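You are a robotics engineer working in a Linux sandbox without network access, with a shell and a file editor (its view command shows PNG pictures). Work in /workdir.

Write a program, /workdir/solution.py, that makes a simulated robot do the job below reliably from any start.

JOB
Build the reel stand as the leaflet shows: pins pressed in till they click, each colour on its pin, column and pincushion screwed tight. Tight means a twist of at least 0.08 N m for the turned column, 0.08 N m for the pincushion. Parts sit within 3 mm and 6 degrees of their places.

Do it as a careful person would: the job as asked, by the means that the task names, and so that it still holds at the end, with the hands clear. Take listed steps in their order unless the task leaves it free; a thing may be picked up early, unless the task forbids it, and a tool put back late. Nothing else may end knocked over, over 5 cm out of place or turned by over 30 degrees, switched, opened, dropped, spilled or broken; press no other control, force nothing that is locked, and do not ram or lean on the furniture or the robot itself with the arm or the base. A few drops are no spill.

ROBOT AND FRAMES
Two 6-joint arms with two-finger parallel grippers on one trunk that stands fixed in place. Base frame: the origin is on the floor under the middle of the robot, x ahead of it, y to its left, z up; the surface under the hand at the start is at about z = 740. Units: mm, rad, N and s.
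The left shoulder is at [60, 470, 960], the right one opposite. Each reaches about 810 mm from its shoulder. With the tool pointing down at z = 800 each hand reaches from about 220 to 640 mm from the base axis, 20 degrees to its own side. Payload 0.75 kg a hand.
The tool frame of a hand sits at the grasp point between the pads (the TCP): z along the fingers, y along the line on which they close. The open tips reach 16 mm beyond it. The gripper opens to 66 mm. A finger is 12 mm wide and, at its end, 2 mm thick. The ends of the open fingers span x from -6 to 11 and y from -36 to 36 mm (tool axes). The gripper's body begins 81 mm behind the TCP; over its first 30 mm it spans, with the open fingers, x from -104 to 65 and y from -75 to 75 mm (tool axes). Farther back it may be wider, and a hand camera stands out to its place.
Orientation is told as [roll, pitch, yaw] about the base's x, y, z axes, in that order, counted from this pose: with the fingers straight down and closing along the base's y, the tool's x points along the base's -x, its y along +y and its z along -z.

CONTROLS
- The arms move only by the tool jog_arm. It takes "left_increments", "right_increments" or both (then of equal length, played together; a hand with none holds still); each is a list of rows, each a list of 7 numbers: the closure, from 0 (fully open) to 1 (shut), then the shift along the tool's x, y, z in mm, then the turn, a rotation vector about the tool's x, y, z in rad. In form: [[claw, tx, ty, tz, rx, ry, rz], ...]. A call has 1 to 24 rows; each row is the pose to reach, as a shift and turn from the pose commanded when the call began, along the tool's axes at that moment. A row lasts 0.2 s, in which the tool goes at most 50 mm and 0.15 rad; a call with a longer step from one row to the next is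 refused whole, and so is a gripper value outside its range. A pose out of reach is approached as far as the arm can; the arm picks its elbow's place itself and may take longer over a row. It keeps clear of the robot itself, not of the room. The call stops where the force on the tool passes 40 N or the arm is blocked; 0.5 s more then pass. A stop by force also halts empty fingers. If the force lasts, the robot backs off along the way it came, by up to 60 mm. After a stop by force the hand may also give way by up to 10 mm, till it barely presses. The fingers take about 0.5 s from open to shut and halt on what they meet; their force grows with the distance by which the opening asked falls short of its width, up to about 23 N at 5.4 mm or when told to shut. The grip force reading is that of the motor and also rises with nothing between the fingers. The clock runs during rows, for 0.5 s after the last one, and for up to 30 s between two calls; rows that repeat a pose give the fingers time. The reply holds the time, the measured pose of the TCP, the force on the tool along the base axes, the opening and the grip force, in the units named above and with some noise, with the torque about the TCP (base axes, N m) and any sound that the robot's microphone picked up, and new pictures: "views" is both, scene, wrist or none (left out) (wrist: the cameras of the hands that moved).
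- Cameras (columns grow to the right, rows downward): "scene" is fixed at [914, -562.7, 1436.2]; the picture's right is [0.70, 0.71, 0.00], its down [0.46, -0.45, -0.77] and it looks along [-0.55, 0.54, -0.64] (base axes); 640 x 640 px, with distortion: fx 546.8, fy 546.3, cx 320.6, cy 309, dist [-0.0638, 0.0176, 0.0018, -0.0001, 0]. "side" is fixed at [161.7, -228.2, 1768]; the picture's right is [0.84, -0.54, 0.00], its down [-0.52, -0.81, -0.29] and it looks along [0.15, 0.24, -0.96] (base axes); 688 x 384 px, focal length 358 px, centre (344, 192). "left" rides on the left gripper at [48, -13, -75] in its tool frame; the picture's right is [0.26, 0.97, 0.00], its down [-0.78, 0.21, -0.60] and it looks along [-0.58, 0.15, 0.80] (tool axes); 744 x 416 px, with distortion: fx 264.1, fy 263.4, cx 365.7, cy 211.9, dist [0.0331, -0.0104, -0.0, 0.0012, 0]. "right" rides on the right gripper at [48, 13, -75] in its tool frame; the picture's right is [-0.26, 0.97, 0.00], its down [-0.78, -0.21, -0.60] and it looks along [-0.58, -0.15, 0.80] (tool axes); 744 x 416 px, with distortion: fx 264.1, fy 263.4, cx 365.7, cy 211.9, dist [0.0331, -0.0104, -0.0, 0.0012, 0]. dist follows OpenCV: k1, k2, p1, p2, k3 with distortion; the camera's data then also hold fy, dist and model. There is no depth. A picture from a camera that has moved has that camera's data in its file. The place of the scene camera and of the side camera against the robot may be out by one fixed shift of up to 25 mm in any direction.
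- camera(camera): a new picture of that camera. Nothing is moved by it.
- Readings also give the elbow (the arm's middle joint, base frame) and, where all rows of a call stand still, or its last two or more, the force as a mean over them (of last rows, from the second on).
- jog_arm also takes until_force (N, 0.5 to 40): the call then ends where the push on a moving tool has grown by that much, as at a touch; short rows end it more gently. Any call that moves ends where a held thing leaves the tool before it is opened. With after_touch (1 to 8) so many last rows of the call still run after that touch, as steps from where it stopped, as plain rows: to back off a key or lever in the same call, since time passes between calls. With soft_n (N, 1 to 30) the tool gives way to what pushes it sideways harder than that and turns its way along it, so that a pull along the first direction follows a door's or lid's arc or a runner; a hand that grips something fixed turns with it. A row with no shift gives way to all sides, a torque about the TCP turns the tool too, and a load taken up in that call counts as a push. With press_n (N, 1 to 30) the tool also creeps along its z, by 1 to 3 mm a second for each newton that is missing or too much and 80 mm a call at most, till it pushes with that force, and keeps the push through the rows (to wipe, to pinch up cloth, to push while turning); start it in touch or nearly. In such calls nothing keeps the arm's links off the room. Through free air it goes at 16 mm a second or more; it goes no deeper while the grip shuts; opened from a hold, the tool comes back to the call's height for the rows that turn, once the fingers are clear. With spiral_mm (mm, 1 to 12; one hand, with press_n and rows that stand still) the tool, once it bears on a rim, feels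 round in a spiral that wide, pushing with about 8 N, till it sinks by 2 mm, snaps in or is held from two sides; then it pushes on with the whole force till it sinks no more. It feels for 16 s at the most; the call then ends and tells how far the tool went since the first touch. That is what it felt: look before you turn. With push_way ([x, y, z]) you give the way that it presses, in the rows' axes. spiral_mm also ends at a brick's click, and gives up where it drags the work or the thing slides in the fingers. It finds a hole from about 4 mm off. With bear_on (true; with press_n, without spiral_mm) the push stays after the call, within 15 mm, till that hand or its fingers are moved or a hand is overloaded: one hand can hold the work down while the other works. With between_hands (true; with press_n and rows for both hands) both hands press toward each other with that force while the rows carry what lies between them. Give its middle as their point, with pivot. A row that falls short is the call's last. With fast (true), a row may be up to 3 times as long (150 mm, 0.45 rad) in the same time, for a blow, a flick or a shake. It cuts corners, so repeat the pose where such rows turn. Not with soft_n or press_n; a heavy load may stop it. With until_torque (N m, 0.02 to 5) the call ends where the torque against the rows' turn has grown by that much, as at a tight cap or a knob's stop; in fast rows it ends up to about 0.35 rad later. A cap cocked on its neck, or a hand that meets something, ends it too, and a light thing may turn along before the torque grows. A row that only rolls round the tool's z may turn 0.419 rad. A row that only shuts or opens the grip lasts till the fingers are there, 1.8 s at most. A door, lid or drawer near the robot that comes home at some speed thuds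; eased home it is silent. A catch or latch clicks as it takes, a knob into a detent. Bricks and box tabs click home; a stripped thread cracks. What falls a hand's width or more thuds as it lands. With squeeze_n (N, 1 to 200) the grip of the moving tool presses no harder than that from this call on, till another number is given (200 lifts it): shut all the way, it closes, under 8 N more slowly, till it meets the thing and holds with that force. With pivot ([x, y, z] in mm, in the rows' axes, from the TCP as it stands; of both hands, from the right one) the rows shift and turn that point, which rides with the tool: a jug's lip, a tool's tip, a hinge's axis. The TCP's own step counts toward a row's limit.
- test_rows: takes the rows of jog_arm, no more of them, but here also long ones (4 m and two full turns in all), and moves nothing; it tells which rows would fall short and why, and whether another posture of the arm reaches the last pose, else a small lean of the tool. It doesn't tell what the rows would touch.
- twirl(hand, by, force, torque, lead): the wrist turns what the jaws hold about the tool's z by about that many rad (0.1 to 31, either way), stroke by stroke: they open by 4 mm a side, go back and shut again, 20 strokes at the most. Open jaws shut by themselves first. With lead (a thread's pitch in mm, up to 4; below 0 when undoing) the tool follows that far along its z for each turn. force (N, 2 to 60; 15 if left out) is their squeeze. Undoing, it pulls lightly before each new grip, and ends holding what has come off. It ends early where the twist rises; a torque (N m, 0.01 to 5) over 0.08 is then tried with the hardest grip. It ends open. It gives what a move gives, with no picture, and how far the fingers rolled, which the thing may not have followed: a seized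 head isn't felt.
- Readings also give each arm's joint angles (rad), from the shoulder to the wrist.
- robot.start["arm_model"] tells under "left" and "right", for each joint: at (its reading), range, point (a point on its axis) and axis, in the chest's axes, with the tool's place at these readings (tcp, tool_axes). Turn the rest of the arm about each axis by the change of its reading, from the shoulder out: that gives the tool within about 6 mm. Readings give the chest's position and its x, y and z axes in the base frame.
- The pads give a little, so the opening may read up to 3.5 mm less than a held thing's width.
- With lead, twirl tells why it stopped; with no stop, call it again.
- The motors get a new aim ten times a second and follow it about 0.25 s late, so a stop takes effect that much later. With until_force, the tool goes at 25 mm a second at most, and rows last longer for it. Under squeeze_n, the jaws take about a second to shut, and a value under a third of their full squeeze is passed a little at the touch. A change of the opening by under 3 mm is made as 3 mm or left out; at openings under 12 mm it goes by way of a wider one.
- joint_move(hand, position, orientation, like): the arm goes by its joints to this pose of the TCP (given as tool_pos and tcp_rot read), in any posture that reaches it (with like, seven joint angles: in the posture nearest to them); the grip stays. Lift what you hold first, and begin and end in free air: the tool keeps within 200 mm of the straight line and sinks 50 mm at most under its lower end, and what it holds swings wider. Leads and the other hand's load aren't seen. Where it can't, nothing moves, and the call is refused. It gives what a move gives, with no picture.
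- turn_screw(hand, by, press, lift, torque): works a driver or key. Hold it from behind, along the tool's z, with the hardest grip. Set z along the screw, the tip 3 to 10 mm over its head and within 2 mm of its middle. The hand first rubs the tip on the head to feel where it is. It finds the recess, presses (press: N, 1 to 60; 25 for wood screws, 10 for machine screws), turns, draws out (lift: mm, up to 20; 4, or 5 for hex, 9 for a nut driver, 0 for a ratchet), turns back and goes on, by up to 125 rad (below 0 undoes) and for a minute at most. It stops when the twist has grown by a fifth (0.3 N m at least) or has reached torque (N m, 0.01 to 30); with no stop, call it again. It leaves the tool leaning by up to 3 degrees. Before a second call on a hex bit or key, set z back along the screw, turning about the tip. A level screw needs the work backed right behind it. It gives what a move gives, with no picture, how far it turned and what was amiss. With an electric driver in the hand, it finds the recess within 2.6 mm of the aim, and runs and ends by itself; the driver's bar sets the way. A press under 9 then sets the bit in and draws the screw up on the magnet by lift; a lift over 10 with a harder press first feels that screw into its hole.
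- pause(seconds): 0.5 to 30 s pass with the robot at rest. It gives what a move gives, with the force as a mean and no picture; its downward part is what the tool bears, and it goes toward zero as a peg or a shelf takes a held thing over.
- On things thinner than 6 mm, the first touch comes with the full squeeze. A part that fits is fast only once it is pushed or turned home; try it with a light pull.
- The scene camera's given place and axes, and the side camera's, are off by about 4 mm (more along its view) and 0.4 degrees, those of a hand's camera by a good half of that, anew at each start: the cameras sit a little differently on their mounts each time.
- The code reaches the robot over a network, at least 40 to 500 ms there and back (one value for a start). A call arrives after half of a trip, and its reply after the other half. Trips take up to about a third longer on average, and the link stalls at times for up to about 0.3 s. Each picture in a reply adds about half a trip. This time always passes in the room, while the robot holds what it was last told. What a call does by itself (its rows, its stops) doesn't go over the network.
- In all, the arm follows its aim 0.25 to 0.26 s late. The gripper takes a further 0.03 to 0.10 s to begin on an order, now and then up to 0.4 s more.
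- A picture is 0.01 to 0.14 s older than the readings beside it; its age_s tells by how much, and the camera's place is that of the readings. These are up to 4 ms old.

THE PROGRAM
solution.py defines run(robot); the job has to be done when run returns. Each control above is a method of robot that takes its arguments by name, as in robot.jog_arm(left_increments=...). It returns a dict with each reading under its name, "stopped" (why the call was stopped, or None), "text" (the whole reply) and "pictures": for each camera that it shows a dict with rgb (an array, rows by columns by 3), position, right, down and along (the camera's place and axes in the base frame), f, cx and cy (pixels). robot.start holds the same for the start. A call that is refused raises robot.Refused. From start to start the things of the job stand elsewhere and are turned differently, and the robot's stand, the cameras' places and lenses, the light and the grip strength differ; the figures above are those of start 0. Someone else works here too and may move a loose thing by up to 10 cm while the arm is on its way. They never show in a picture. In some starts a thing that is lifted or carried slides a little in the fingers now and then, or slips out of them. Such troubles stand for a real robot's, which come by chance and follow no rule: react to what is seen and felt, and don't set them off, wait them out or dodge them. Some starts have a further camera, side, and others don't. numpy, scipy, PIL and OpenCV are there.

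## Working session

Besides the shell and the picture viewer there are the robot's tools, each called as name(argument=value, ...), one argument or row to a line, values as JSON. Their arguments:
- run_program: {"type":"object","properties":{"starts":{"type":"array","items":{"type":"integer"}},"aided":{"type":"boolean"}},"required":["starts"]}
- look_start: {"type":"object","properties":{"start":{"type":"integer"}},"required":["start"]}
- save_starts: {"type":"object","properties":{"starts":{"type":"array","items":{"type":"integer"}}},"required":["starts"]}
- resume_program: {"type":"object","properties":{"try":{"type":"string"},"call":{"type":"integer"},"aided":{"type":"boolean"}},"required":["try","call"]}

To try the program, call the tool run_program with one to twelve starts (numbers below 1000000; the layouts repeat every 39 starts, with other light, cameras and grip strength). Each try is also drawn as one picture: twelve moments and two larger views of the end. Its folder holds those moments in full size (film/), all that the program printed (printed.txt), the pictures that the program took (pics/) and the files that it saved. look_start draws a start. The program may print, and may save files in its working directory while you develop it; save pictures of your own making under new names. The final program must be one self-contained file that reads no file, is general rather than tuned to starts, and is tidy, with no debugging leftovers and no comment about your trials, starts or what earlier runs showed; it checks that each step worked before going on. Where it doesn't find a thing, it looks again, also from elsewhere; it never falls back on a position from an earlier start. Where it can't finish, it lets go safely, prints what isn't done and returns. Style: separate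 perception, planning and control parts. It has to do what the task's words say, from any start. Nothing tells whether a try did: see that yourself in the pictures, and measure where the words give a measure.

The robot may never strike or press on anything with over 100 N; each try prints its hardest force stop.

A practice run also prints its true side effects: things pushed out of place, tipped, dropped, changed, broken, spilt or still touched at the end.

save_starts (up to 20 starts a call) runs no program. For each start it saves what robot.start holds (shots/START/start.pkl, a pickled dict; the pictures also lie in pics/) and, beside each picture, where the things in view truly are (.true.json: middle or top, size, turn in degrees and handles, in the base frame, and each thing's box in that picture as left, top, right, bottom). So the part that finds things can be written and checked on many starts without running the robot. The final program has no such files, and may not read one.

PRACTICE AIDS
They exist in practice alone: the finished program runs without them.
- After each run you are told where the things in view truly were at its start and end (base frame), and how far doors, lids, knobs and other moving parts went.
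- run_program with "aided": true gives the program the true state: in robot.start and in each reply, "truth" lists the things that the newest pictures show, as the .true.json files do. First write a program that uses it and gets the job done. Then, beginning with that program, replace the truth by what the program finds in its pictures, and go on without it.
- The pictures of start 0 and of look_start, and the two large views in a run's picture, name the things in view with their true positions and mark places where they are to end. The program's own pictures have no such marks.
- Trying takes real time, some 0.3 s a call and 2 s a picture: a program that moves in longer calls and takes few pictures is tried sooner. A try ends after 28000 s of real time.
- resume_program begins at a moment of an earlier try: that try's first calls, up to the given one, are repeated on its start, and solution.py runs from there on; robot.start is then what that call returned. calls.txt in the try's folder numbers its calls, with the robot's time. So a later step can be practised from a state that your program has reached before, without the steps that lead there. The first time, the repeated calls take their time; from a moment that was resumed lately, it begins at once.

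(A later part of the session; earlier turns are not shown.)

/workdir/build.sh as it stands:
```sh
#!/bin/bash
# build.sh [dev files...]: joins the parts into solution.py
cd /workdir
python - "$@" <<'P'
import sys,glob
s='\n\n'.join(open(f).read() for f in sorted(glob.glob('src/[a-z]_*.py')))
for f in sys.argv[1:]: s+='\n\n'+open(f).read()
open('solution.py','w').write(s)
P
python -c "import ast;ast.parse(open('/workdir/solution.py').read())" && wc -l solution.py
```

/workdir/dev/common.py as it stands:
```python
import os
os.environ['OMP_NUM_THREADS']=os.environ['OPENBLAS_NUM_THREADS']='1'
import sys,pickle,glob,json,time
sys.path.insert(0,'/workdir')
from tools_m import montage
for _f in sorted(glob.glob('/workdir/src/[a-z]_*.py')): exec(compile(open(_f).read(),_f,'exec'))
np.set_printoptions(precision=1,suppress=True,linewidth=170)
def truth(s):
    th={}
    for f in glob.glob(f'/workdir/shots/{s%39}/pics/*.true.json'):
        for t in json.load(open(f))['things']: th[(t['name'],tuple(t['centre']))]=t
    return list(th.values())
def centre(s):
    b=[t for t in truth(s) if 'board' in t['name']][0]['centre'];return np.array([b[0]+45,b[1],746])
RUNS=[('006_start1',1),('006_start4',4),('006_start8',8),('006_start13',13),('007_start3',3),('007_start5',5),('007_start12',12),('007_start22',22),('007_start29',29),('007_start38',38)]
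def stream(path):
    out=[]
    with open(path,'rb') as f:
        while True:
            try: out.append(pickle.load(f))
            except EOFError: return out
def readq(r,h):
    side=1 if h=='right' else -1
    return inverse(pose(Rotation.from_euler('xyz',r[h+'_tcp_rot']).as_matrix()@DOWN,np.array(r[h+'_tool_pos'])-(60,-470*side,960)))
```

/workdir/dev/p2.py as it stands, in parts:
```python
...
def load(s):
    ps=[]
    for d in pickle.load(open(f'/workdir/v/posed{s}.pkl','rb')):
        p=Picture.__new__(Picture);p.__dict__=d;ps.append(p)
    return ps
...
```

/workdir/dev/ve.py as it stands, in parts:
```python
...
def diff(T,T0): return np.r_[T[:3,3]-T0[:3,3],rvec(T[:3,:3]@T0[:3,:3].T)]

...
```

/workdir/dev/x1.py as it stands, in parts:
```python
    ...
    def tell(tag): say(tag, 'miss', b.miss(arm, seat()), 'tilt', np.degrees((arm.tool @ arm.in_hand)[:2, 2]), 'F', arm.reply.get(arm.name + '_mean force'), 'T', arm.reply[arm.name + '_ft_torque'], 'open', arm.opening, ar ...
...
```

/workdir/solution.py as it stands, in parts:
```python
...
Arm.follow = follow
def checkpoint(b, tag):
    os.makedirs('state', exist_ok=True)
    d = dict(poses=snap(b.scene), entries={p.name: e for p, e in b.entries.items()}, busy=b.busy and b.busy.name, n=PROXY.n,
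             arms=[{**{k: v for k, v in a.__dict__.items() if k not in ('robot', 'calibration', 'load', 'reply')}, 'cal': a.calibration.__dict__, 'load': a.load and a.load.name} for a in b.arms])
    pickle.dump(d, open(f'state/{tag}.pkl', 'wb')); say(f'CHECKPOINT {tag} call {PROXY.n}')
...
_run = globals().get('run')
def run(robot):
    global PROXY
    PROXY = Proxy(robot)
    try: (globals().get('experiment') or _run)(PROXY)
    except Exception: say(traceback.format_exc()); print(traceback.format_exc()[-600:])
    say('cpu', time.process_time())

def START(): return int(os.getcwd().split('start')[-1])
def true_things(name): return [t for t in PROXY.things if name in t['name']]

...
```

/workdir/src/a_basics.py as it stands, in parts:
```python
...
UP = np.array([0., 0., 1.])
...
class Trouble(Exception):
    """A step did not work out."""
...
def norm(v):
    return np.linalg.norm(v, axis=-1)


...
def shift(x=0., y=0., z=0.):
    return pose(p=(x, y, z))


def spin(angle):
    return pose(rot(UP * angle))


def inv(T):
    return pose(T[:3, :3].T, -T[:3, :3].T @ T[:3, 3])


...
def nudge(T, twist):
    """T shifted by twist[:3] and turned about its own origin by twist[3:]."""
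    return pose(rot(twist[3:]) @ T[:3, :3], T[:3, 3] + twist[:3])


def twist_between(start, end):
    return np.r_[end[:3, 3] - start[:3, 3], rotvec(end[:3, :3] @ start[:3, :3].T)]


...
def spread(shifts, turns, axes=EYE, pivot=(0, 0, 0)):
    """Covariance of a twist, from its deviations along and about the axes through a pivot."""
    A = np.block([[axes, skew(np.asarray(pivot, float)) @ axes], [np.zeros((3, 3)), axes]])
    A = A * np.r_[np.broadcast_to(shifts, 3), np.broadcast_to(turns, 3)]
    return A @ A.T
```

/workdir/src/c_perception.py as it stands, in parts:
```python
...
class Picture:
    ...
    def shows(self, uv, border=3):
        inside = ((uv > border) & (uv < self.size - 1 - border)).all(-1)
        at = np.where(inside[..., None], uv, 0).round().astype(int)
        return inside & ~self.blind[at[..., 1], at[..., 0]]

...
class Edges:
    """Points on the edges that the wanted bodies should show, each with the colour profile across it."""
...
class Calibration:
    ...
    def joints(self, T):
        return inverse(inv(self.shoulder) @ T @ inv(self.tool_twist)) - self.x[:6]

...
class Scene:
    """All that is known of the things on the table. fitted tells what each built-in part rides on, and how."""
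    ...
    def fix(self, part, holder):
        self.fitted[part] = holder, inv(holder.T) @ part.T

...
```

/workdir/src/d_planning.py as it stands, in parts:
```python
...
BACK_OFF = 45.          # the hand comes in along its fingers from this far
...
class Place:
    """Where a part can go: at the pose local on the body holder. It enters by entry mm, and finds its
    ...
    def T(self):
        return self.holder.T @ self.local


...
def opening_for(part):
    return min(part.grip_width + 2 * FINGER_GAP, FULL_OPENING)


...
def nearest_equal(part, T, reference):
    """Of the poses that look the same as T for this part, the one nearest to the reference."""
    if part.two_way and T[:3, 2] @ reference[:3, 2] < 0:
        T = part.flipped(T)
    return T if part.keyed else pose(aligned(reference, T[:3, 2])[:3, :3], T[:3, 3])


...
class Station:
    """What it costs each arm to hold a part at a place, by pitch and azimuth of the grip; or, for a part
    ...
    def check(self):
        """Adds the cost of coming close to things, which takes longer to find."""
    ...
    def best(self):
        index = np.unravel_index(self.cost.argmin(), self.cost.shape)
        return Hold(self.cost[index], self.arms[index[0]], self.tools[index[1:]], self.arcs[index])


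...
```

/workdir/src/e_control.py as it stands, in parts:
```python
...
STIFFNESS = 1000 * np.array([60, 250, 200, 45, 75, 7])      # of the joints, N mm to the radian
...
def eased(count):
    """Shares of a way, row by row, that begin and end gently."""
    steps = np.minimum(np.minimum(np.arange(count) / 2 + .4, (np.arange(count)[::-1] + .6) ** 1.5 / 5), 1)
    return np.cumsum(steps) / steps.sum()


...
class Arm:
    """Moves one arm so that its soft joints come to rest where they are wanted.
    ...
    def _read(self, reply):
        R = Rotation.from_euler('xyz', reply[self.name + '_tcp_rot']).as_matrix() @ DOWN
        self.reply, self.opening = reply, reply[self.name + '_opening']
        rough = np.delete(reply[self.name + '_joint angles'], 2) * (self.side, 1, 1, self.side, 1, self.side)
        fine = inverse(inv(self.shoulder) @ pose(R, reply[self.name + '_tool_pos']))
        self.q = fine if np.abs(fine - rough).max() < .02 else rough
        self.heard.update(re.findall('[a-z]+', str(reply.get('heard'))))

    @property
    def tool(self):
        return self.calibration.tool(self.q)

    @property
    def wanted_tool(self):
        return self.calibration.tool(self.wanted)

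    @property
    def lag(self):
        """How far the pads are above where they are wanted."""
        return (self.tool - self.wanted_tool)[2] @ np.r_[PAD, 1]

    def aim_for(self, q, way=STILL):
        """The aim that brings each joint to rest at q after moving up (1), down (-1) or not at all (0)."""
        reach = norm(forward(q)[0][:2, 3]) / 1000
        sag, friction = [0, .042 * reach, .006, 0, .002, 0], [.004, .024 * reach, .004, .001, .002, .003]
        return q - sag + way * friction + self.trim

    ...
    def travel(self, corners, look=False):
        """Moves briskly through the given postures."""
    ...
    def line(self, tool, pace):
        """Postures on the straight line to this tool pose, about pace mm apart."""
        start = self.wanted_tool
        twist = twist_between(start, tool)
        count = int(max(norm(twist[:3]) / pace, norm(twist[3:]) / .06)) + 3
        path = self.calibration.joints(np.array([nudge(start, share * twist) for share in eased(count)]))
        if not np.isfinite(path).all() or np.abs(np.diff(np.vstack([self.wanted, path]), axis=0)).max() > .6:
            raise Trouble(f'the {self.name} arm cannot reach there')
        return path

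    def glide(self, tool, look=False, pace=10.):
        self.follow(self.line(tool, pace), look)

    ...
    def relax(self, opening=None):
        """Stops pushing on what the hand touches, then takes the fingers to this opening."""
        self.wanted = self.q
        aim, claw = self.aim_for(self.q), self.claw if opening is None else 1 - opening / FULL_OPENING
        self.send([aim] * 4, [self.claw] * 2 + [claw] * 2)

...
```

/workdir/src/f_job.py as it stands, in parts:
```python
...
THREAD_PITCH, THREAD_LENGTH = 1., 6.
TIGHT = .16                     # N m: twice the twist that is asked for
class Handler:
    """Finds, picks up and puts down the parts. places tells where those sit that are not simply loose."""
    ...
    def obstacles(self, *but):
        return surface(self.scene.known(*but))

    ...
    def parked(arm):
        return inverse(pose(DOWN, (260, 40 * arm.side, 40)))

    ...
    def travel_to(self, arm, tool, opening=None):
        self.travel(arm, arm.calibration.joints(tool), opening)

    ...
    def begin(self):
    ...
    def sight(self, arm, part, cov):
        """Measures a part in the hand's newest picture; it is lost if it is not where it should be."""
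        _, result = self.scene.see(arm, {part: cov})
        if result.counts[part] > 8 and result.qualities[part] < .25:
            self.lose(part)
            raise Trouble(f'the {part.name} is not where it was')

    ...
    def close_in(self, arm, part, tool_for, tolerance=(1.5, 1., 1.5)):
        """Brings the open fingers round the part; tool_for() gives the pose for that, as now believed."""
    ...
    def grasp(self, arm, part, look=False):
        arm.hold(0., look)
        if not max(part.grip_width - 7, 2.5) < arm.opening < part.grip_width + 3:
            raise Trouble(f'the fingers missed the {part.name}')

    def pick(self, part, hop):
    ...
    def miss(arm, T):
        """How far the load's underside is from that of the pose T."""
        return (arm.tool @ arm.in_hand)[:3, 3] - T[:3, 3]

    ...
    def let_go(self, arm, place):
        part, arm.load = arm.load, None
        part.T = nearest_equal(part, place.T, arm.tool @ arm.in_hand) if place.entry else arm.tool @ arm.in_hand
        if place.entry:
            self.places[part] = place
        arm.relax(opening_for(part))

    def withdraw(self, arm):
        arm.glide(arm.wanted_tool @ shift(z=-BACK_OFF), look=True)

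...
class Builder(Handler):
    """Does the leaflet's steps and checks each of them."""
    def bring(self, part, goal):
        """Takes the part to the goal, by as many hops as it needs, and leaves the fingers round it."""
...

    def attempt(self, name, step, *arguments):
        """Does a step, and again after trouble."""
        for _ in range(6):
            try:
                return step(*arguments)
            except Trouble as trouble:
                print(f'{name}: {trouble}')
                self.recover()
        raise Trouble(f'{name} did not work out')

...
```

```bash
cd /workdir; python - <<'P'
p='/workdir/src/f_job.py'; s=open(p).read()
s=s.replace('''    def attempt(self, name''','''    def stroke(self, arm, goal, arc):
        """Turns what the fingers hold clockwise by up to arc; gives the twist that it then resists with."""
        start, axis, count = arm.tool, goal.T[:3, 3], int(arc / 1.7) + 1
        arm.wanted = arm.q
        for k in range(count):
            angles = (k + eased(int(arc / count / .1) + 3)) * arc / count
            arm.follow(arm.around(axis, start, -angles, -1 - THREAD_PITCH * angles / (2 * np.pi)))
            if arm.twist > TIGHT:
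                break
        return arm.twist

    def screw_on(self, part, goal):
        """Sets a part on its thread and turns it, stroke by stroke, till it is down and tight."""
        if self.places.get(part) is not goal:
            hold = self.bring(part, goal)
            self.stroke(hold.arm, goal, hold.arc)
            height = self.miss(hold.arm, goal.T)[2]
            self.let_go(hold.arm, goal)
            part.T = shift(z=height) @ part.T
            self.withdraw(hold.arm)
        now = Place(goal.holder, inv(goal.holder.T) @ part.T, screwed=True)
        _, arm, tool, arc = Station(part, now, self.arms, self.obstacles(part)).check().best()
        grip, play, tight = inv(now.T) @ tool, spread((.3, .3, .5), (.004, .004, .01)), 0
        self.travel_to(arm, tool @ shift(z=-BACK_OFF), opening_for(part))
        self.sight(arm, part, spread((.5, .5, 2), (.01, .01, .01)))
        for _ in range(int(2 * np.pi * (THREAD_LENGTH + 4) / THREAD_PITCH / arc)):
            self.close_in(arm, part, lambda: nearest_equal(part, part.T, now.T) @ grip, (1.5, 1.2, 2.5))
            start = arm.tool
            self.grasp(arm, part)
            twist = self.stroke(arm, goal, arc)
            arm.relax(opening_for(part))
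            turned = np.arctan2(*(start[:3, :3] @ arm.tool[:3, :3].T)[1::-1, 0]) % (2 * np.pi)
            angles = turned * (eased(int(turned / .11) + 4) - 1)
            arm.follow(arm.around(goal.T[:3, 3], nearest_equal(part, part.T, now.T) @ grip, angles, 0 * angles), look=True)
            self.sight(arm, part, play)
            tight = tight + 1 if twist > TIGHT and (part.T - goal.T)[2, 3] < 1.2 else 0
            if tight == 2:
                break
        self.withdraw(arm)
        if tight < 2:
            raise Trouble(f'the {part.name} does not get tight')
        self.scene.fix(part, goal.holder)

    def attempt(self, name''')
s+='''

def run(robot):
    builder = Builder(robot)
    builder.begin()
    for step in builder.steps():
        builder.attempt(*step)
    builder.travel(builder.busy, builder.parked(builder.busy), look=False)
'''
open(p,'w').write(s)
p='/workdir/src/e_control.py'; s=open(p).read()
s=s.replace("""    def aim_for(self""","""    @property
    def twist(self):
        \"\"\"The clockwise twist about the vertical, in N m, that the wrist's give shows.\"\"\"
        return (self.wanted - self.q)[5] * STIFFNESS[5] / 1000 / -self.tool[2, 2]

    def aim_for(self""")
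s=s.replace("""    def glide(self""","""    def around(self, axis, tool, angles, heights):
        \"\"\"Postures that carry this tool pose round the vertical through the point axis.\"\"\"
        path = self.calibration.joints(np.array([shift(*axis + UP * z) @ spin(angle) @ shift(*-axis) @ tool
                                                 for angle, z in zip(angles, heights)]))
        return self.checked(path)

    def checked(self, path):
        if not np.isfinite(path).all() or np.abs(np.diff(np.vstack([self.wanted, path]), axis=0)).max() > .6:
            raise Trouble(f'the {self.name} arm cannot reach there')
        return path

    def glide(self""")
s=s.replace("""        path = self.calibration.joints(np.array([nudge(start, share * twist) for share in eased(count)]))
        if not np.isfinite(path).all() or np.abs(np.diff(np.vstack([self.wanted, path]), axis=0)).max() > .6:
            raise Trouble(f'the {self.name} arm cannot reach there')
        return path
""","""        return self.checked(self.calibration.joints(np.array([nudge(start, share * twist) for share in eased(count)])))
""")
open(p,'w').write(s)
P
cat > dev/hook.py <<'P'


# ---- development hook
import pickle, os, sys, time, traceback, copy, builtins
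np.set_printoptions(precision=2, suppress=True, linewidth=200)
_LOG = open('dev.log', 'w')
def say(*a):
    builtins.print(*a, file=_LOG, flush=True)
def print(*a):
    say('PRINT', *a); builtins.print(*a)
class Proxy:
    def __init__(s, robot, n=0):
        s.r, s.start, s.Refused, s.n, s.things, s.origin = robot, robot.start, robot.Refused, n, [], None
        s.out = open('calls.pkl', 'wb'); s.note(robot.start); s.first = list(s.things)
    def note(s, r):
        s.last = r
        if r.get('truth'):
            t = r['truth']; s.things = t['things'] if isinstance(t, dict) else t
            for t in s.things:
                if 'board' in t['name']: s.origin = np.array([t['centre'][0] + 45, t['centre'][1], 746])
    def __getattr__(s, name):
        def call(**k):
            r = getattr(s.r, name)(**k); s.n += 1; s.note(r)
            pickle.dump((s.n, name, k, {a: b for a, b in r.items() if a != 'pictures'}), s.out); s.out.flush()
            if r.get('stopped') or r.get('heard'): say(f'#{s.n} {name} !!!', r.get('stopped'), r.get('heard'))
            return r
        return call
    def __reduce__(s): return (type(None), ())
PROXY = None
def START(): return int(os.getcwd().split('start')[-1].split('_')[0])
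def true_name(part): return 'reel pin' if part.name.startswith('pin ') else ('large reel' if part.radius > 15 else 'small reel') if 'reel' in part.name else part.name
def true_of(part, things=None):
    ts = [t for t in things or PROXY.things if true_name(part) in t['name']]
    if not ts or PROXY.origin is None: return None
    t = min(ts, key=lambda t: norm(t['centre'] - PROXY.origin - (part.middle if part.T is not None else 0)))
    return t['centre'] - PROXY.origin, t['tilt'], t['yaw']
def versus(part):
    t = true_of(part)
    if t is None or part.T is None: return ''
    return f'err{(part.middle - t[0]).round(1)} tilt {np.degrees(np.arccos(part.T[2, 2])):.0f}/{t[1]} yaw {np.degrees(np.arctan2(part.T[1, 0], part.T[0, 0])):.0f}/{t[2]:.0f}'
def overlay(picture, bodies):
    im = cv2.resize(np.clip(picture.rgb * 1.25, 0, 255).astype(np.uint8)[..., ::-1], None, fx=2, fy=2, interpolation=cv2.INTER_CUBIC)
    for u, v in Edges(picture, bodies).uv: cv2.circle(im, (int((2 * u + .5) * 16), int((2 * v + .5) * 16)), 14, (0, 255, 0), -1, cv2.LINE_AA, 4)
    return im
def snap(scene): return {b.name: (b.T, b.cov) for b in [scene.base, scene.easel] + scene.parts}
_see = Scene.see
def see(self, arm, free=None, **k):
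    os.makedirs('see', exist_ok=True); t0 = time.process_time(); tag = f'see/{PROXY.n:04d}'
    while os.path.exists(tag + '.pkl'): tag += 'b'
    pickle.dump(dict(poses=snap(self), cal=arm.calibration.__dict__, q=arm.q, opening=arm.opening, name=arm.name, load=arm.load and arm.load.name,
                     in_hand=arm.in_hand, free={p.name: c for p, c in (free or {}).items()}, fitted={p.name: (h.name, l) for p, (h, l) in self.fitted.items()},
                     shot={a: b for a, b in arm.reply['pictures'][arm.name].items() if a != 'rgb'}), open(tag + '.pkl', 'wb'))
    tool, held, before = arm.tool, arm.in_hand, {p: p.T for p in free or {}}
    picture, r = _see(self, arm, free, **k)
    o = f'#{PROXY.n} see {arm.name[0]} q{r.quality:.2f} n{sum(r.counts.values()):.0f} tool{twist_between(tool, arm.tool)[:3].round(1)} base{self.base.T[:2, 3].round(1)}'
    for p in free or {}:
        d = twist_between(held, arm.in_hand) if p is arm.load else twist_between(before[p], p.T)
        o += f' | {p.name} q{r.qualities[p]:.2f} n{r.counts[p]:.0f} d{d[:3].round(1)} {np.degrees(d[3:]).round(1)} z{p.T[2, 3]:.1f} {versus(p)}'
    say(o)
    return picture, r
Scene.see = see
_follow = Arm.follow
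_MOVES = open('moves.pkl', 'wb')
def follow(self, path, look=False, **k):
    q0, trim = self.q, self.trim.copy()
    _follow(self, path, look, **k)
    who = sys._getframe(1).f_code.co_name; who = sys._getframe(2).f_code.co_name if who == 'glide' else who
    pickle.dump(dict(n=PROXY.n, name=self.name, q0=q0, path=np.array(path), aim=self.aim, q=self.q, trim=trim, kind=who, load=self.load and self.load.name), _MOVES); _MOVES.flush()
    more = f' twist{self.twist:.3f} T{self.reply[self.name + "_ft_torque"]}' if who in ('stroke', 'screw_on') else ''
    say(f'#{PROXY.n} t{self.reply["time"]:.0f} {who} {self.name[0]} err{(self.tool - self.calibration.tool(path[-1]))[:3, 3].round(1)} F{np.round(self.reply[self.name + "_contact_force"]).astype(int)} open{self.opening}' + more)
Arm.follow = follow
def traced(cls, name, tell):
    old = getattr(cls, name)
    def new(self, *a, **k):
        t0 = time.process_time(); r = old(self, *a, **k); say(f'>> {name}', tell(self, r, *a), f'{time.process_time() - t0:.1f}s'); return r
    setattr(cls, name, new)
traced(Handler, 'sink', lambda b, r, arm, place: f'{arm.load.name} miss{b.miss(arm, place.T)} entry {place.entry:.1f}')
traced(Handler, 'line_up', lambda b, r, arm, place, off: f'miss{b.miss(arm, place.T)} offset{off[:2]}')
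traced(Handler, 'plan', lambda b, r, part, goal: f'{part.name} cost {r.cost:.1f} ' + (f'{r.arm.name} pitch {np.degrees(np.arcsin(-r.pick[2, 0])):.0f} to {r.place.T[:3, 3]}' if r.arm else ''))
traced(Handler, 'plan_put', lambda b, r, arm, place: f'cost {r.cost:.1f} pitch {np.degrees(np.arcsin(-r.tool[2, 0])):.0f} arc {np.degrees(r.arc):.0f}')
traced(Handler, 'find', lambda b, r, part: f'{part.name} {part.T is not None and part.middle} {versus(part)}')
_search, _settle = search, settle
def search(part, *a, **k):
    r = _search(part, *a, **k); say('search', part.name, f'{r[0]:.2f}'); return r
def settle(part, *a, **k):
    r = _settle(part, *a, **k)
    if sys._getframe(1).f_code.co_name == 'pick': say('settle', part.name, f'{r[0]:.2f}')
    return r
_survey = Handler.survey
def survey(b):
    _survey(b)
    if not os.path.exists('survey.pkl'):
        pickle.dump([{**p.__dict__, 'rgb': np.clip(p.rgb + .5, 0, 255).astype(np.uint8)} for p in b.pictures], open('survey.pkl', 'wb'))
Handler.survey = survey
class Keep(pickle.Pickler):
    def reducer_override(s, o):
        if type(o).__name__ in ('Picture',): return type(None), ()
        if type(o).__name__ in globals() and type(o) is globals()[type(o).__name__] and hasattr(o, '__dict__') and not isinstance(o, (type, Proxy)):
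            return dict, (), None, None, iter({**o.__dict__, '__class__': type(o).__name__}.items())
        return NotImplemented
def checkpoint(b, tag):
    os.makedirs('state', exist_ok=True); objs, ids = [], {}
    def enc(o):
        if isinstance(o, (Body, Lathe, Hull, Place, Arm, Calibration, Scene, Handler)):
            if id(o) not in ids:
                ids[id(o)] = len(objs); objs.append(None)
                objs[ids[id(o)]] = type(o).__name__, {k: enc(v) for k, v in o.__dict__.items() if k not in ('robot', 'reply', 'pictures', 'overview')}
            return ('@obj', ids[id(o)])
        if isinstance(o, dict): return ('@dict', [(enc(k), enc(v)) for k, v in o.items()])
        if isinstance(o, list): return [enc(v) for v in o]
        if type(o) is tuple: return ('@tuple', [enc(v) for v in o])
        return o
    enc(b); pickle.dump((PROXY.n, objs), open(f'state/{tag}.pkl', 'wb')); say(f'CHECKPOINT {tag} call {PROXY.n}')
def restore(path, robot=None):
    n, objs = pickle.load(open(path, 'rb')); made = [globals()[c].__new__(globals()[c]) for c, _ in objs]
    def dec(o):
        if type(o) is tuple: return made[o[1]] if o[0] == '@obj' else {dec(k): dec(v) for k, v in o[1]} if o[0] == '@dict' else tuple(dec(v) for v in o[1])
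        return [dec(v) for v in o] if isinstance(o, list) else o
    for m, (_, d) in zip(made, objs): m.__dict__.update({k: dec(v) for k, v in d.items()})
    b = made[0]; b.robot, b.pictures = PROXY, []
    if PROXY:
        PROXY.n = n
        for a in b.arms: a.robot, a.reply = PROXY, PROXY.start
    return b
_attempt = Builder.attempt
def attempt(b, name, *a):
    checkpoint(b, name.replace(' ', '_')); say(f'========== {name} t{PROXY.last["time"]:.0f} cpu{time.process_time():.0f}'); return _attempt(b, name, *a)
Builder.attempt = attempt
_recover = Handler.recover
def recover(b):
    say(traceback.format_exc()); return _recover(b)
Handler.recover = recover
_run = globals().get('run')
def run(robot):
    global PROXY
    PROXY = Proxy(robot)
    try: (globals().get('experiment') or _run)(PROXY)
    except Exception: say(traceback.format_exc()); builtins.print(traceback.format_exc()[-400:])
    say('END cpu', time.process_time(), 't', PROXY.last['time'])
P
python - <<'P'
s=open('/workdir/dev/hook.py').read()
a=s.index('class Keep'); b=s.index('def checkpoint')
open('/workdir/dev/hook.py','w').write(s[:a]+s[b:])
P
cat > dev/x4.py <<'P'
def seed(b):
    for part in (b.scene.column, b.scene.thimble):
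        t = true_of(part, PROXY.first)
        if t and (part.T is None or norm(part.middle - t[0]) > 10) and t[1] < 5:
            say('SEEDED', part.name); part.T = shift(*t[0] - UP * part.height / 2)
def experiment(robot):
    b = Builder(robot); b.begin(); seed(b)
    steps = list(b.steps())
    for step in steps[:2] if START() // 39 % 2 == 0 else steps[4:5]: b.attempt(*step)
    checkpoint(b, 'end')
P
./build.sh dev/hook.py dev/x4.py; python - <<'P'
exec(open('/workdir/dev/common.py').read())
print([(s,tuple(centre(s)[:2].astype(int))) for s in range(39)])
P
```

```text
2010 solution.py
[(0, (np.int64(493), np.int64(-90))), (1, (np.int64(493), np.int64(-90))), (2, (np.int64(493), np.int64(-190))), (3, (np.int64(493), np.int64(-90))), (4, (np.int64(543), np.int64(-90))), (5, (np.int64(493), np.int64(-90))), (6, (np.int64(493), np.int64(-90))), (7, (np.int64(493), np.int64(-90))), (8, (np.int64(493), np.int64(10))), (9, (np.int64(493), np.int64(-90))), (10, (np.int64(493), np.int64(-90))), (11, (np.int64(493), np.int64(-90))), (12, (np.int64(443), np.int64(-40))), (13, (np.int64(493), np.int64(-140))), (14, (np.int64(493), np.int64(-90))), (15, (np.int64(493), np.int64(-90))), (16, (np.int64(493), np.int64(-90))), (17, (np.int64(493), np.int64(-190))), (18, (np.int64(493), np.int64(-140))), (19, (np.int64(493), np.int64(-140))), (20, (np.int64(443), np.int64(-140))), (21, (np.int64(443), np.int64(-190))), (22, (np.int64(493), np.int64(10))), (23, (np.int64(493), np.int64(-40))), (24, (np.int64(493), np.int64(-40))), (25, (np.int64(543), np.int64(-90))), (26, (np.int64(543), np.int64(-90))), (27, (np.int64(493), np.int64(-190))), (28, (np.int64(493), np.int64(-90))), (29, (np.int64(493), np.int64(-40))), (30, (np.int64(543), np.int64(-90))), (31, (np.int64(543), np.int64(-90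))), (32, (np.int64(493), np.int64(-90))), (33, (np.int64(543), np.int64(-90))), (34, (np.int64(493), np.int64(10))), (35, (np.int64(493), np.int64(10))), (36, (np.int64(493), np.int64(-90))), (37, (np.int64(493), np.int64(-90))), (38, (np.int64(493), np.int64(-40)))]
```

run_program(
  starts=[0,4,51,64],
  aided=true,
)

```text
start 0: the program ran to its end; ended at 594 s after 217 calls; force stops 0; side effects: rs pin1 is still touched; picture: runs/015_start0/film.png
truly, at the start (base frame, mm): large reel middle [309.0, 161.0, 767.0], turned 120.0 degrees; large reel middle [301.0, 302.0, 765.0], turned -172.0 degrees; large reel middle [395.0, 175.0, 767.0], turned 174.0 degrees; large reel middle [507.0, 265.0, 767.0], turned 70.0 degrees; small reel middle [306.0, -334.0, 760.0], turned -174.0 degrees; small reel middle [438.0, -345.0, 760.0], turned 123.0 degrees; small reel middle [324.0, -229.0, 760.0], turned 71.0 degrees; upper tier middle [326.0, -454.0, 765.0], turned -4.0 degrees; silver thimble middle [506.0, -259.0, 757.0], turned 94.0 degrees; reel pin middle [543.0, 225.0, 774.0], turned -90.0 degrees; reel pin middle [543.0, 170.0, 774.0], turned -90.0 degrees; reel pin middle [543.0, 115.0, 774.0], turned -90.0 degrees; reel pin middle [543.0, 60.0, 774.0], turned -90.0 degrees; turned column middle [548.0, -230.0, 807.0], turned -90.0 degrees; pincushion middle [344.0, -21.0, 766.0], turned 93.0 degrees; stand parts board middle [448.0, -90.0, 749.0], turned -90.0 degrees
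truly, at the end (base frame, mm): large reel middle [310.0, 146.0, 767.0], turned 119.0 degrees; large reel middle [304.0, 293.0, 764.0], turned -169.0 degrees; large reel middle [397.0, 159.0, 767.0], turned 173.0 degrees; large reel middle [510.0, 247.0, 767.0], turned 69.0 degrees; small reel middle [300.0, -350.0, 760.0], turned -175.0 degrees; small reel middle [432.0, -363.0, 760.0], turned 122.0 degrees; small reel middle [319.0, -245.0, 760.0], turned 70.0 degrees; upper tier middle [317.0, -470.0, 765.0], turned -5.0 degrees; silver thimble middle [501.0, -278.0, 757.0], turned 94.0 degrees; reel pin middle [545.0, 205.0, 774.0], turned -91.0 degrees; reel pin middle [535.0, -155.0, 809.0], turned -154.0 degrees; reel pin middle [539.0, -162.0, 798.0], turned -157.0 degrees; reel pin middle [534.0, -66.0, 793.0], turned -55.0 degrees; turned column middle [543.0, -250.0, 807.0], turned -91.0 degrees; pincushion middle [343.0, -37.0, 766.0], turned 92.0 degrees; stand foot middle [489.0, -110.0, 761.0], turned -91.0 degrees
solution.py:1905: RuntimeWarning: invalid value encountered in arccos
  return f'err{(part.middle - t[0]).round(1)} tilt {np.degrees(np.arccos(part.T[2, 2])):.0f}/{t[1]} yaw {np.degrees(np.arctan2(part.T[1, 0], part.T[0, 0])):.0f}/{t[2]:.0f}'
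pin for the blue reel: the pin 2 is not where it was
pin for the blue reel: the pin 3 does not go in
  File "solution.py", line 1833, in attempt
    self.recover()
    ~~~~~~~~~~~~^^
  File "solution.py", line 1990, in recover
    say(traceback.format_exc()); return _recover(b)
                                        ~~~~~~~~^^^
  File "solution.py", line 1713, in recover
    raise Trouble(f'there is nowhere to put the {part.name} down')
<run_path>.Trouble: there is nowhere to put the pin 3 down

start 4: the program ran to its end; ended at 82 s after 29 calls; force stops 0; side effects: none; picture: runs/015_start4/film.png
truly, at the start (base frame, mm): large reel middle [404.0, 144.0, 767.0], turned -42.0 degrees; large reel middle [323.0, 125.0, 764.0], turned 46.0 degrees; large reel middle [349.0, -140.0, 767.0], turned 164.0 degrees; large reel middle [380.0, 205.0, 767.0], turned -59.0 degrees; small reel middle [483.0, -307.0, 760.0], turned 1.0 degrees; small reel middle [348.0, -317.0, 760.0], turned 159.0 degrees; small reel middle [458.0, -250.0, 760.0], turned 167.0 degrees; upper tier middle [371.0, -432.0, 765.0], turned 88.0 degrees; silver thimble middle [513.0, -241.0, 757.0], turned 142.0 degrees; reel pin middle [593.0, 225.0, 774.0], turned -90.0 degrees; reel pin middle [593.0, 170.0, 774.0], turned -90.0 degrees; reel pin middle [593.0, 115.0, 774.0], turned -90.0 degrees; reel pin middle [593.0, 60.0, 774.0], turned -90.0 degrees; turned column middle [598.0, -230.0, 807.0], turned -90.0 degrees; pincushion middle [409.0, -54.0, 766.0], turned -146.0 degrees; stand parts board middle [498.0, -90.0, 749.0], turned -90.0 degrees
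truly, at the end (base frame, mm): large reel middle [404.0, 144.0, 767.0], turned -42.0 degrees; large reel middle [323.0, 125.0, 764.0], turned 46.0 degrees; large reel middle [349.0, -140.0, 767.0], turned 164.0 degrees; large reel middle [380.0, 205.0, 767.0], turned -59.0 degrees; small reel middle [483.0, -307.0, 760.0], turned 1.0 degrees; small reel middle [348.0, -317.0, 760.0], turned 159.0 degrees; small reel middle [458.0, -250.0, 760.0], turned 167.0 degrees; upper tier middle [371.0, -432.0, 765.0], turned 88.0 degrees; silver thimble middle [513.0, -241.0, 757.0], turned 142.0 degrees; reel pin middle [593.0, 225.0, 774.0], turned -90.0 degrees; reel pin middle [593.0, 170.0, 774.0], turned -90.0 degrees; reel pin middle [593.0, 115.0, 774.0], turned -90.0 degrees; reel pin middle [593.0, 60.0, 774.0], turned -90.0 degrees; turned column middle [598.0, -230.0, 807.0], turned -90.0 degrees; pincushion middle [409.0, -54.0, 766.0], turned -146.0 degrees
pin for the green reel: no grip brings the pin 1 to its place
pin for the green reel: no grip brings the pin 1 to its place
pin for the green reel: no grip brings the pin 1 to its place
pin for the green reel: no grip brings the pin 1 to its place
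pin for the green reel: no grip brings the pin 1 to its place
pin for the green reel: no grip brings the pin 1 to its place
= {name} t{PROXY.last["time"]:.0f} cpu{time.process_time():.0f}'); return _attempt(b, name, *a)
                                                                                                                                    ~~~~~~~~^^^^^^^^^^^^^
  File "solution.py", line 1834, in attempt
    raise Trouble(f'{name} did not work out')
<run_path>.Trouble: pin for the green reel did not work out

start 51: the program ran to its end; ended at 3455 s after 1237 calls; force stops 0; side effects: none; picture: runs/015_start51/film.png
truly, at the start (base frame, mm): large reel middle [436.0, 181.0, 767.0], turned -174.0 degrees; large reel middle [388.0, 322.0, 767.0], turned 78.0 degrees; large reel middle [286.0, 353.0, 764.0], turned 64.0 degrees; large reel middle [272.0, 247.0, 767.0], turned 90.0 degrees; small reel middle [399.0, -350.0, 760.0], turned -165.0 degrees; small reel middle [387.0, -286.0, 760.0], turned -78.0 degrees; small reel middle [282.0, 63.0, 760.0], turned 109.0 degrees; upper tier middle [544.0, -348.0, 765.0], turned -78.0 degrees; silver thimble middle [269.0, 117.0, 757.0], turned -88.0 degrees; reel pin middle [493.0, 275.0, 774.0], turned -90.0 degrees; reel pin middle [493.0, 220.0, 774.0], turned -90.0 degrees; reel pin middle [493.0, 165.0, 774.0], turned -90.0 degrees; reel pin middle [493.0, 110.0, 774.0], turned -90.0 degrees; turned column middle [498.0, -180.0, 807.0], turned -90.0 degrees; pincushion middle [335.0, 128.0, 766.0], turned -175.0 degrees; stand parts board middle [398.0, -40.0, 749.0], turned -90.0 degrees
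truly, at the end (base frame, mm): large reel middle [436.0, 181.0, 767.0], turned -175.0 degrees; large reel middle [388.0, 322.0, 767.0], turned 77.0 degrees; large reel middle [286.0, 354.0, 764.0], turned 66.0 degrees; large reel middle [272.0, 247.0, 767.0], turned 90.0 degrees; small reel middle [398.0, -350.0, 760.0], turned -165.0 degrees; small reel middle [386.0, -286.0, 760.0], turned -78.0 degrees; small reel middle [282.0, 63.0, 760.0], turned 109.0 degrees; upper tier middle [543.0, -348.0, 765.0], turned -78.0 degrees; silver thimble middle [269.0, 117.0, 757.0], turned -88.0 degrees; reel pin middle [493.0, 275.0, 774.0], turned -90.0 degrees; reel pin middle [493.0, 220.0, 774.0], turned -90.0 degrees; reel pin middle [493.0, 165.0, 774.0], turned -90.0 degrees; reel pin middle [492.0, 110.0, 774.0], turned -90.0 degrees; turned column middle [441.0, -40.0, 824.0], turned -16.0 degrees; pincushion middle [335.0, 128.0, 766.0], turned -175.0 degrees; stand foot middle [441.0, -40.0, 760.0], turned -91.0 degrees
column: the column does not get tight
column: the column does not get tight
column: the column does not get tight
column: the column does not get tight
column: the column does not get tight
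column: the column does not get tight
 say(f'========== {name} t{PROXY.last["time"]:.0f} cpu{time.process_time():.0f}'); return _attempt(b, name, *a)
                                                                                                                                    ~~~~~~~~^^^^^^^^^^^^^
  File "solution.py", line 1834, in attempt
    raise Trouble(f'{name} did not work out')
<run_path>.Trouble: column did not work out

start 64: the program ran to its end; ended at 2708 s after 898 calls; force stops 0; side effects: none; picture: runs/015_start64/film.png
truly, at the start (base frame, mm): large reel middle [354.0, 283.0, 767.0], turned 155.0 degrees; large reel middle [463.0, 279.0, 767.0], turned -151.0 degrees; large reel middle [479.0, 114.0, 767.0], turned -95.0 degrees; large reel middle [540.0, 256.0, 767.0], turned 123.0 degrees; small reel middle [368.0, -374.0, 760.0], turned -136.0 degrees; small reel middle [361.0, -290.0, 760.0], turned 163.0 degrees; small reel middle [525.0, -229.0, 760.0], turned -85.0 degrees; upper tier middle [525.0, -361.0, 765.0], turned 123.0 degrees; silver thimble middle [377.0, -74.0, 757.0], turned -41.0 degrees; reel pin middle [593.0, 225.0, 774.0], turned -90.0 degrees; reel pin middle [593.0, 170.0, 774.0], turned -90.0 degrees; reel pin middle [593.0, 115.0, 774.0], turned -90.0 degrees; reel pin middle [593.0, 60.0, 774.0], turned -90.0 degrees; turned column middle [598.0, -230.0, 807.0], turned -90.0 degrees; pincushion middle [407.0, 71.0, 766.0], turned 71.0 degrees; stand parts board middle [498.0, -90.0, 749.0], turned -90.0 degrees
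truly, at the end (base frame, mm): large reel middle [354.0, 284.0, 767.0], turned 155.0 degrees; large reel middle [463.0, 279.0, 767.0], turned -151.0 degrees; large reel middle [479.0, 114.0, 767.0], turned -95.0 degrees; large reel middle [540.0, 256.0, 767.0], turned 123.0 degrees; small reel middle [367.0, -373.0, 760.0], turned -137.0 degrees; small reel middle [360.0, -289.0, 760.0], turned 163.0 degrees; small reel middle [525.0, -229.0, 760.0], turned -85.0 degrees; upper tier middle [525.0, -361.0, 765.0], turned 122.0 degrees; silver thimble middle [377.0, -73.0, 757.0], turned -41.0 degrees; reel pin middle [593.0, 226.0, 774.0], turned -90.0 degrees; reel pin middle [593.0, 171.0, 774.0], turned -89.0 degrees; reel pin middle [593.0, 116.0, 774.0], turned -89.0 degrees; reel pin middle [593.0, 61.0, 774.0], turned -89.0 degrees; turned column middle [542.0, -89.0, 824.0], turned -31.0 degrees; pincushion middle [407.0, 72.0, 766.0], turned 71.0 degrees; stand foot middle [542.0, -89.0, 760.0], turned -91.0 degrees
column: the column does not get tight
column: the column does not get tight
column: the column does not get tight
column: the column does not get tight
```

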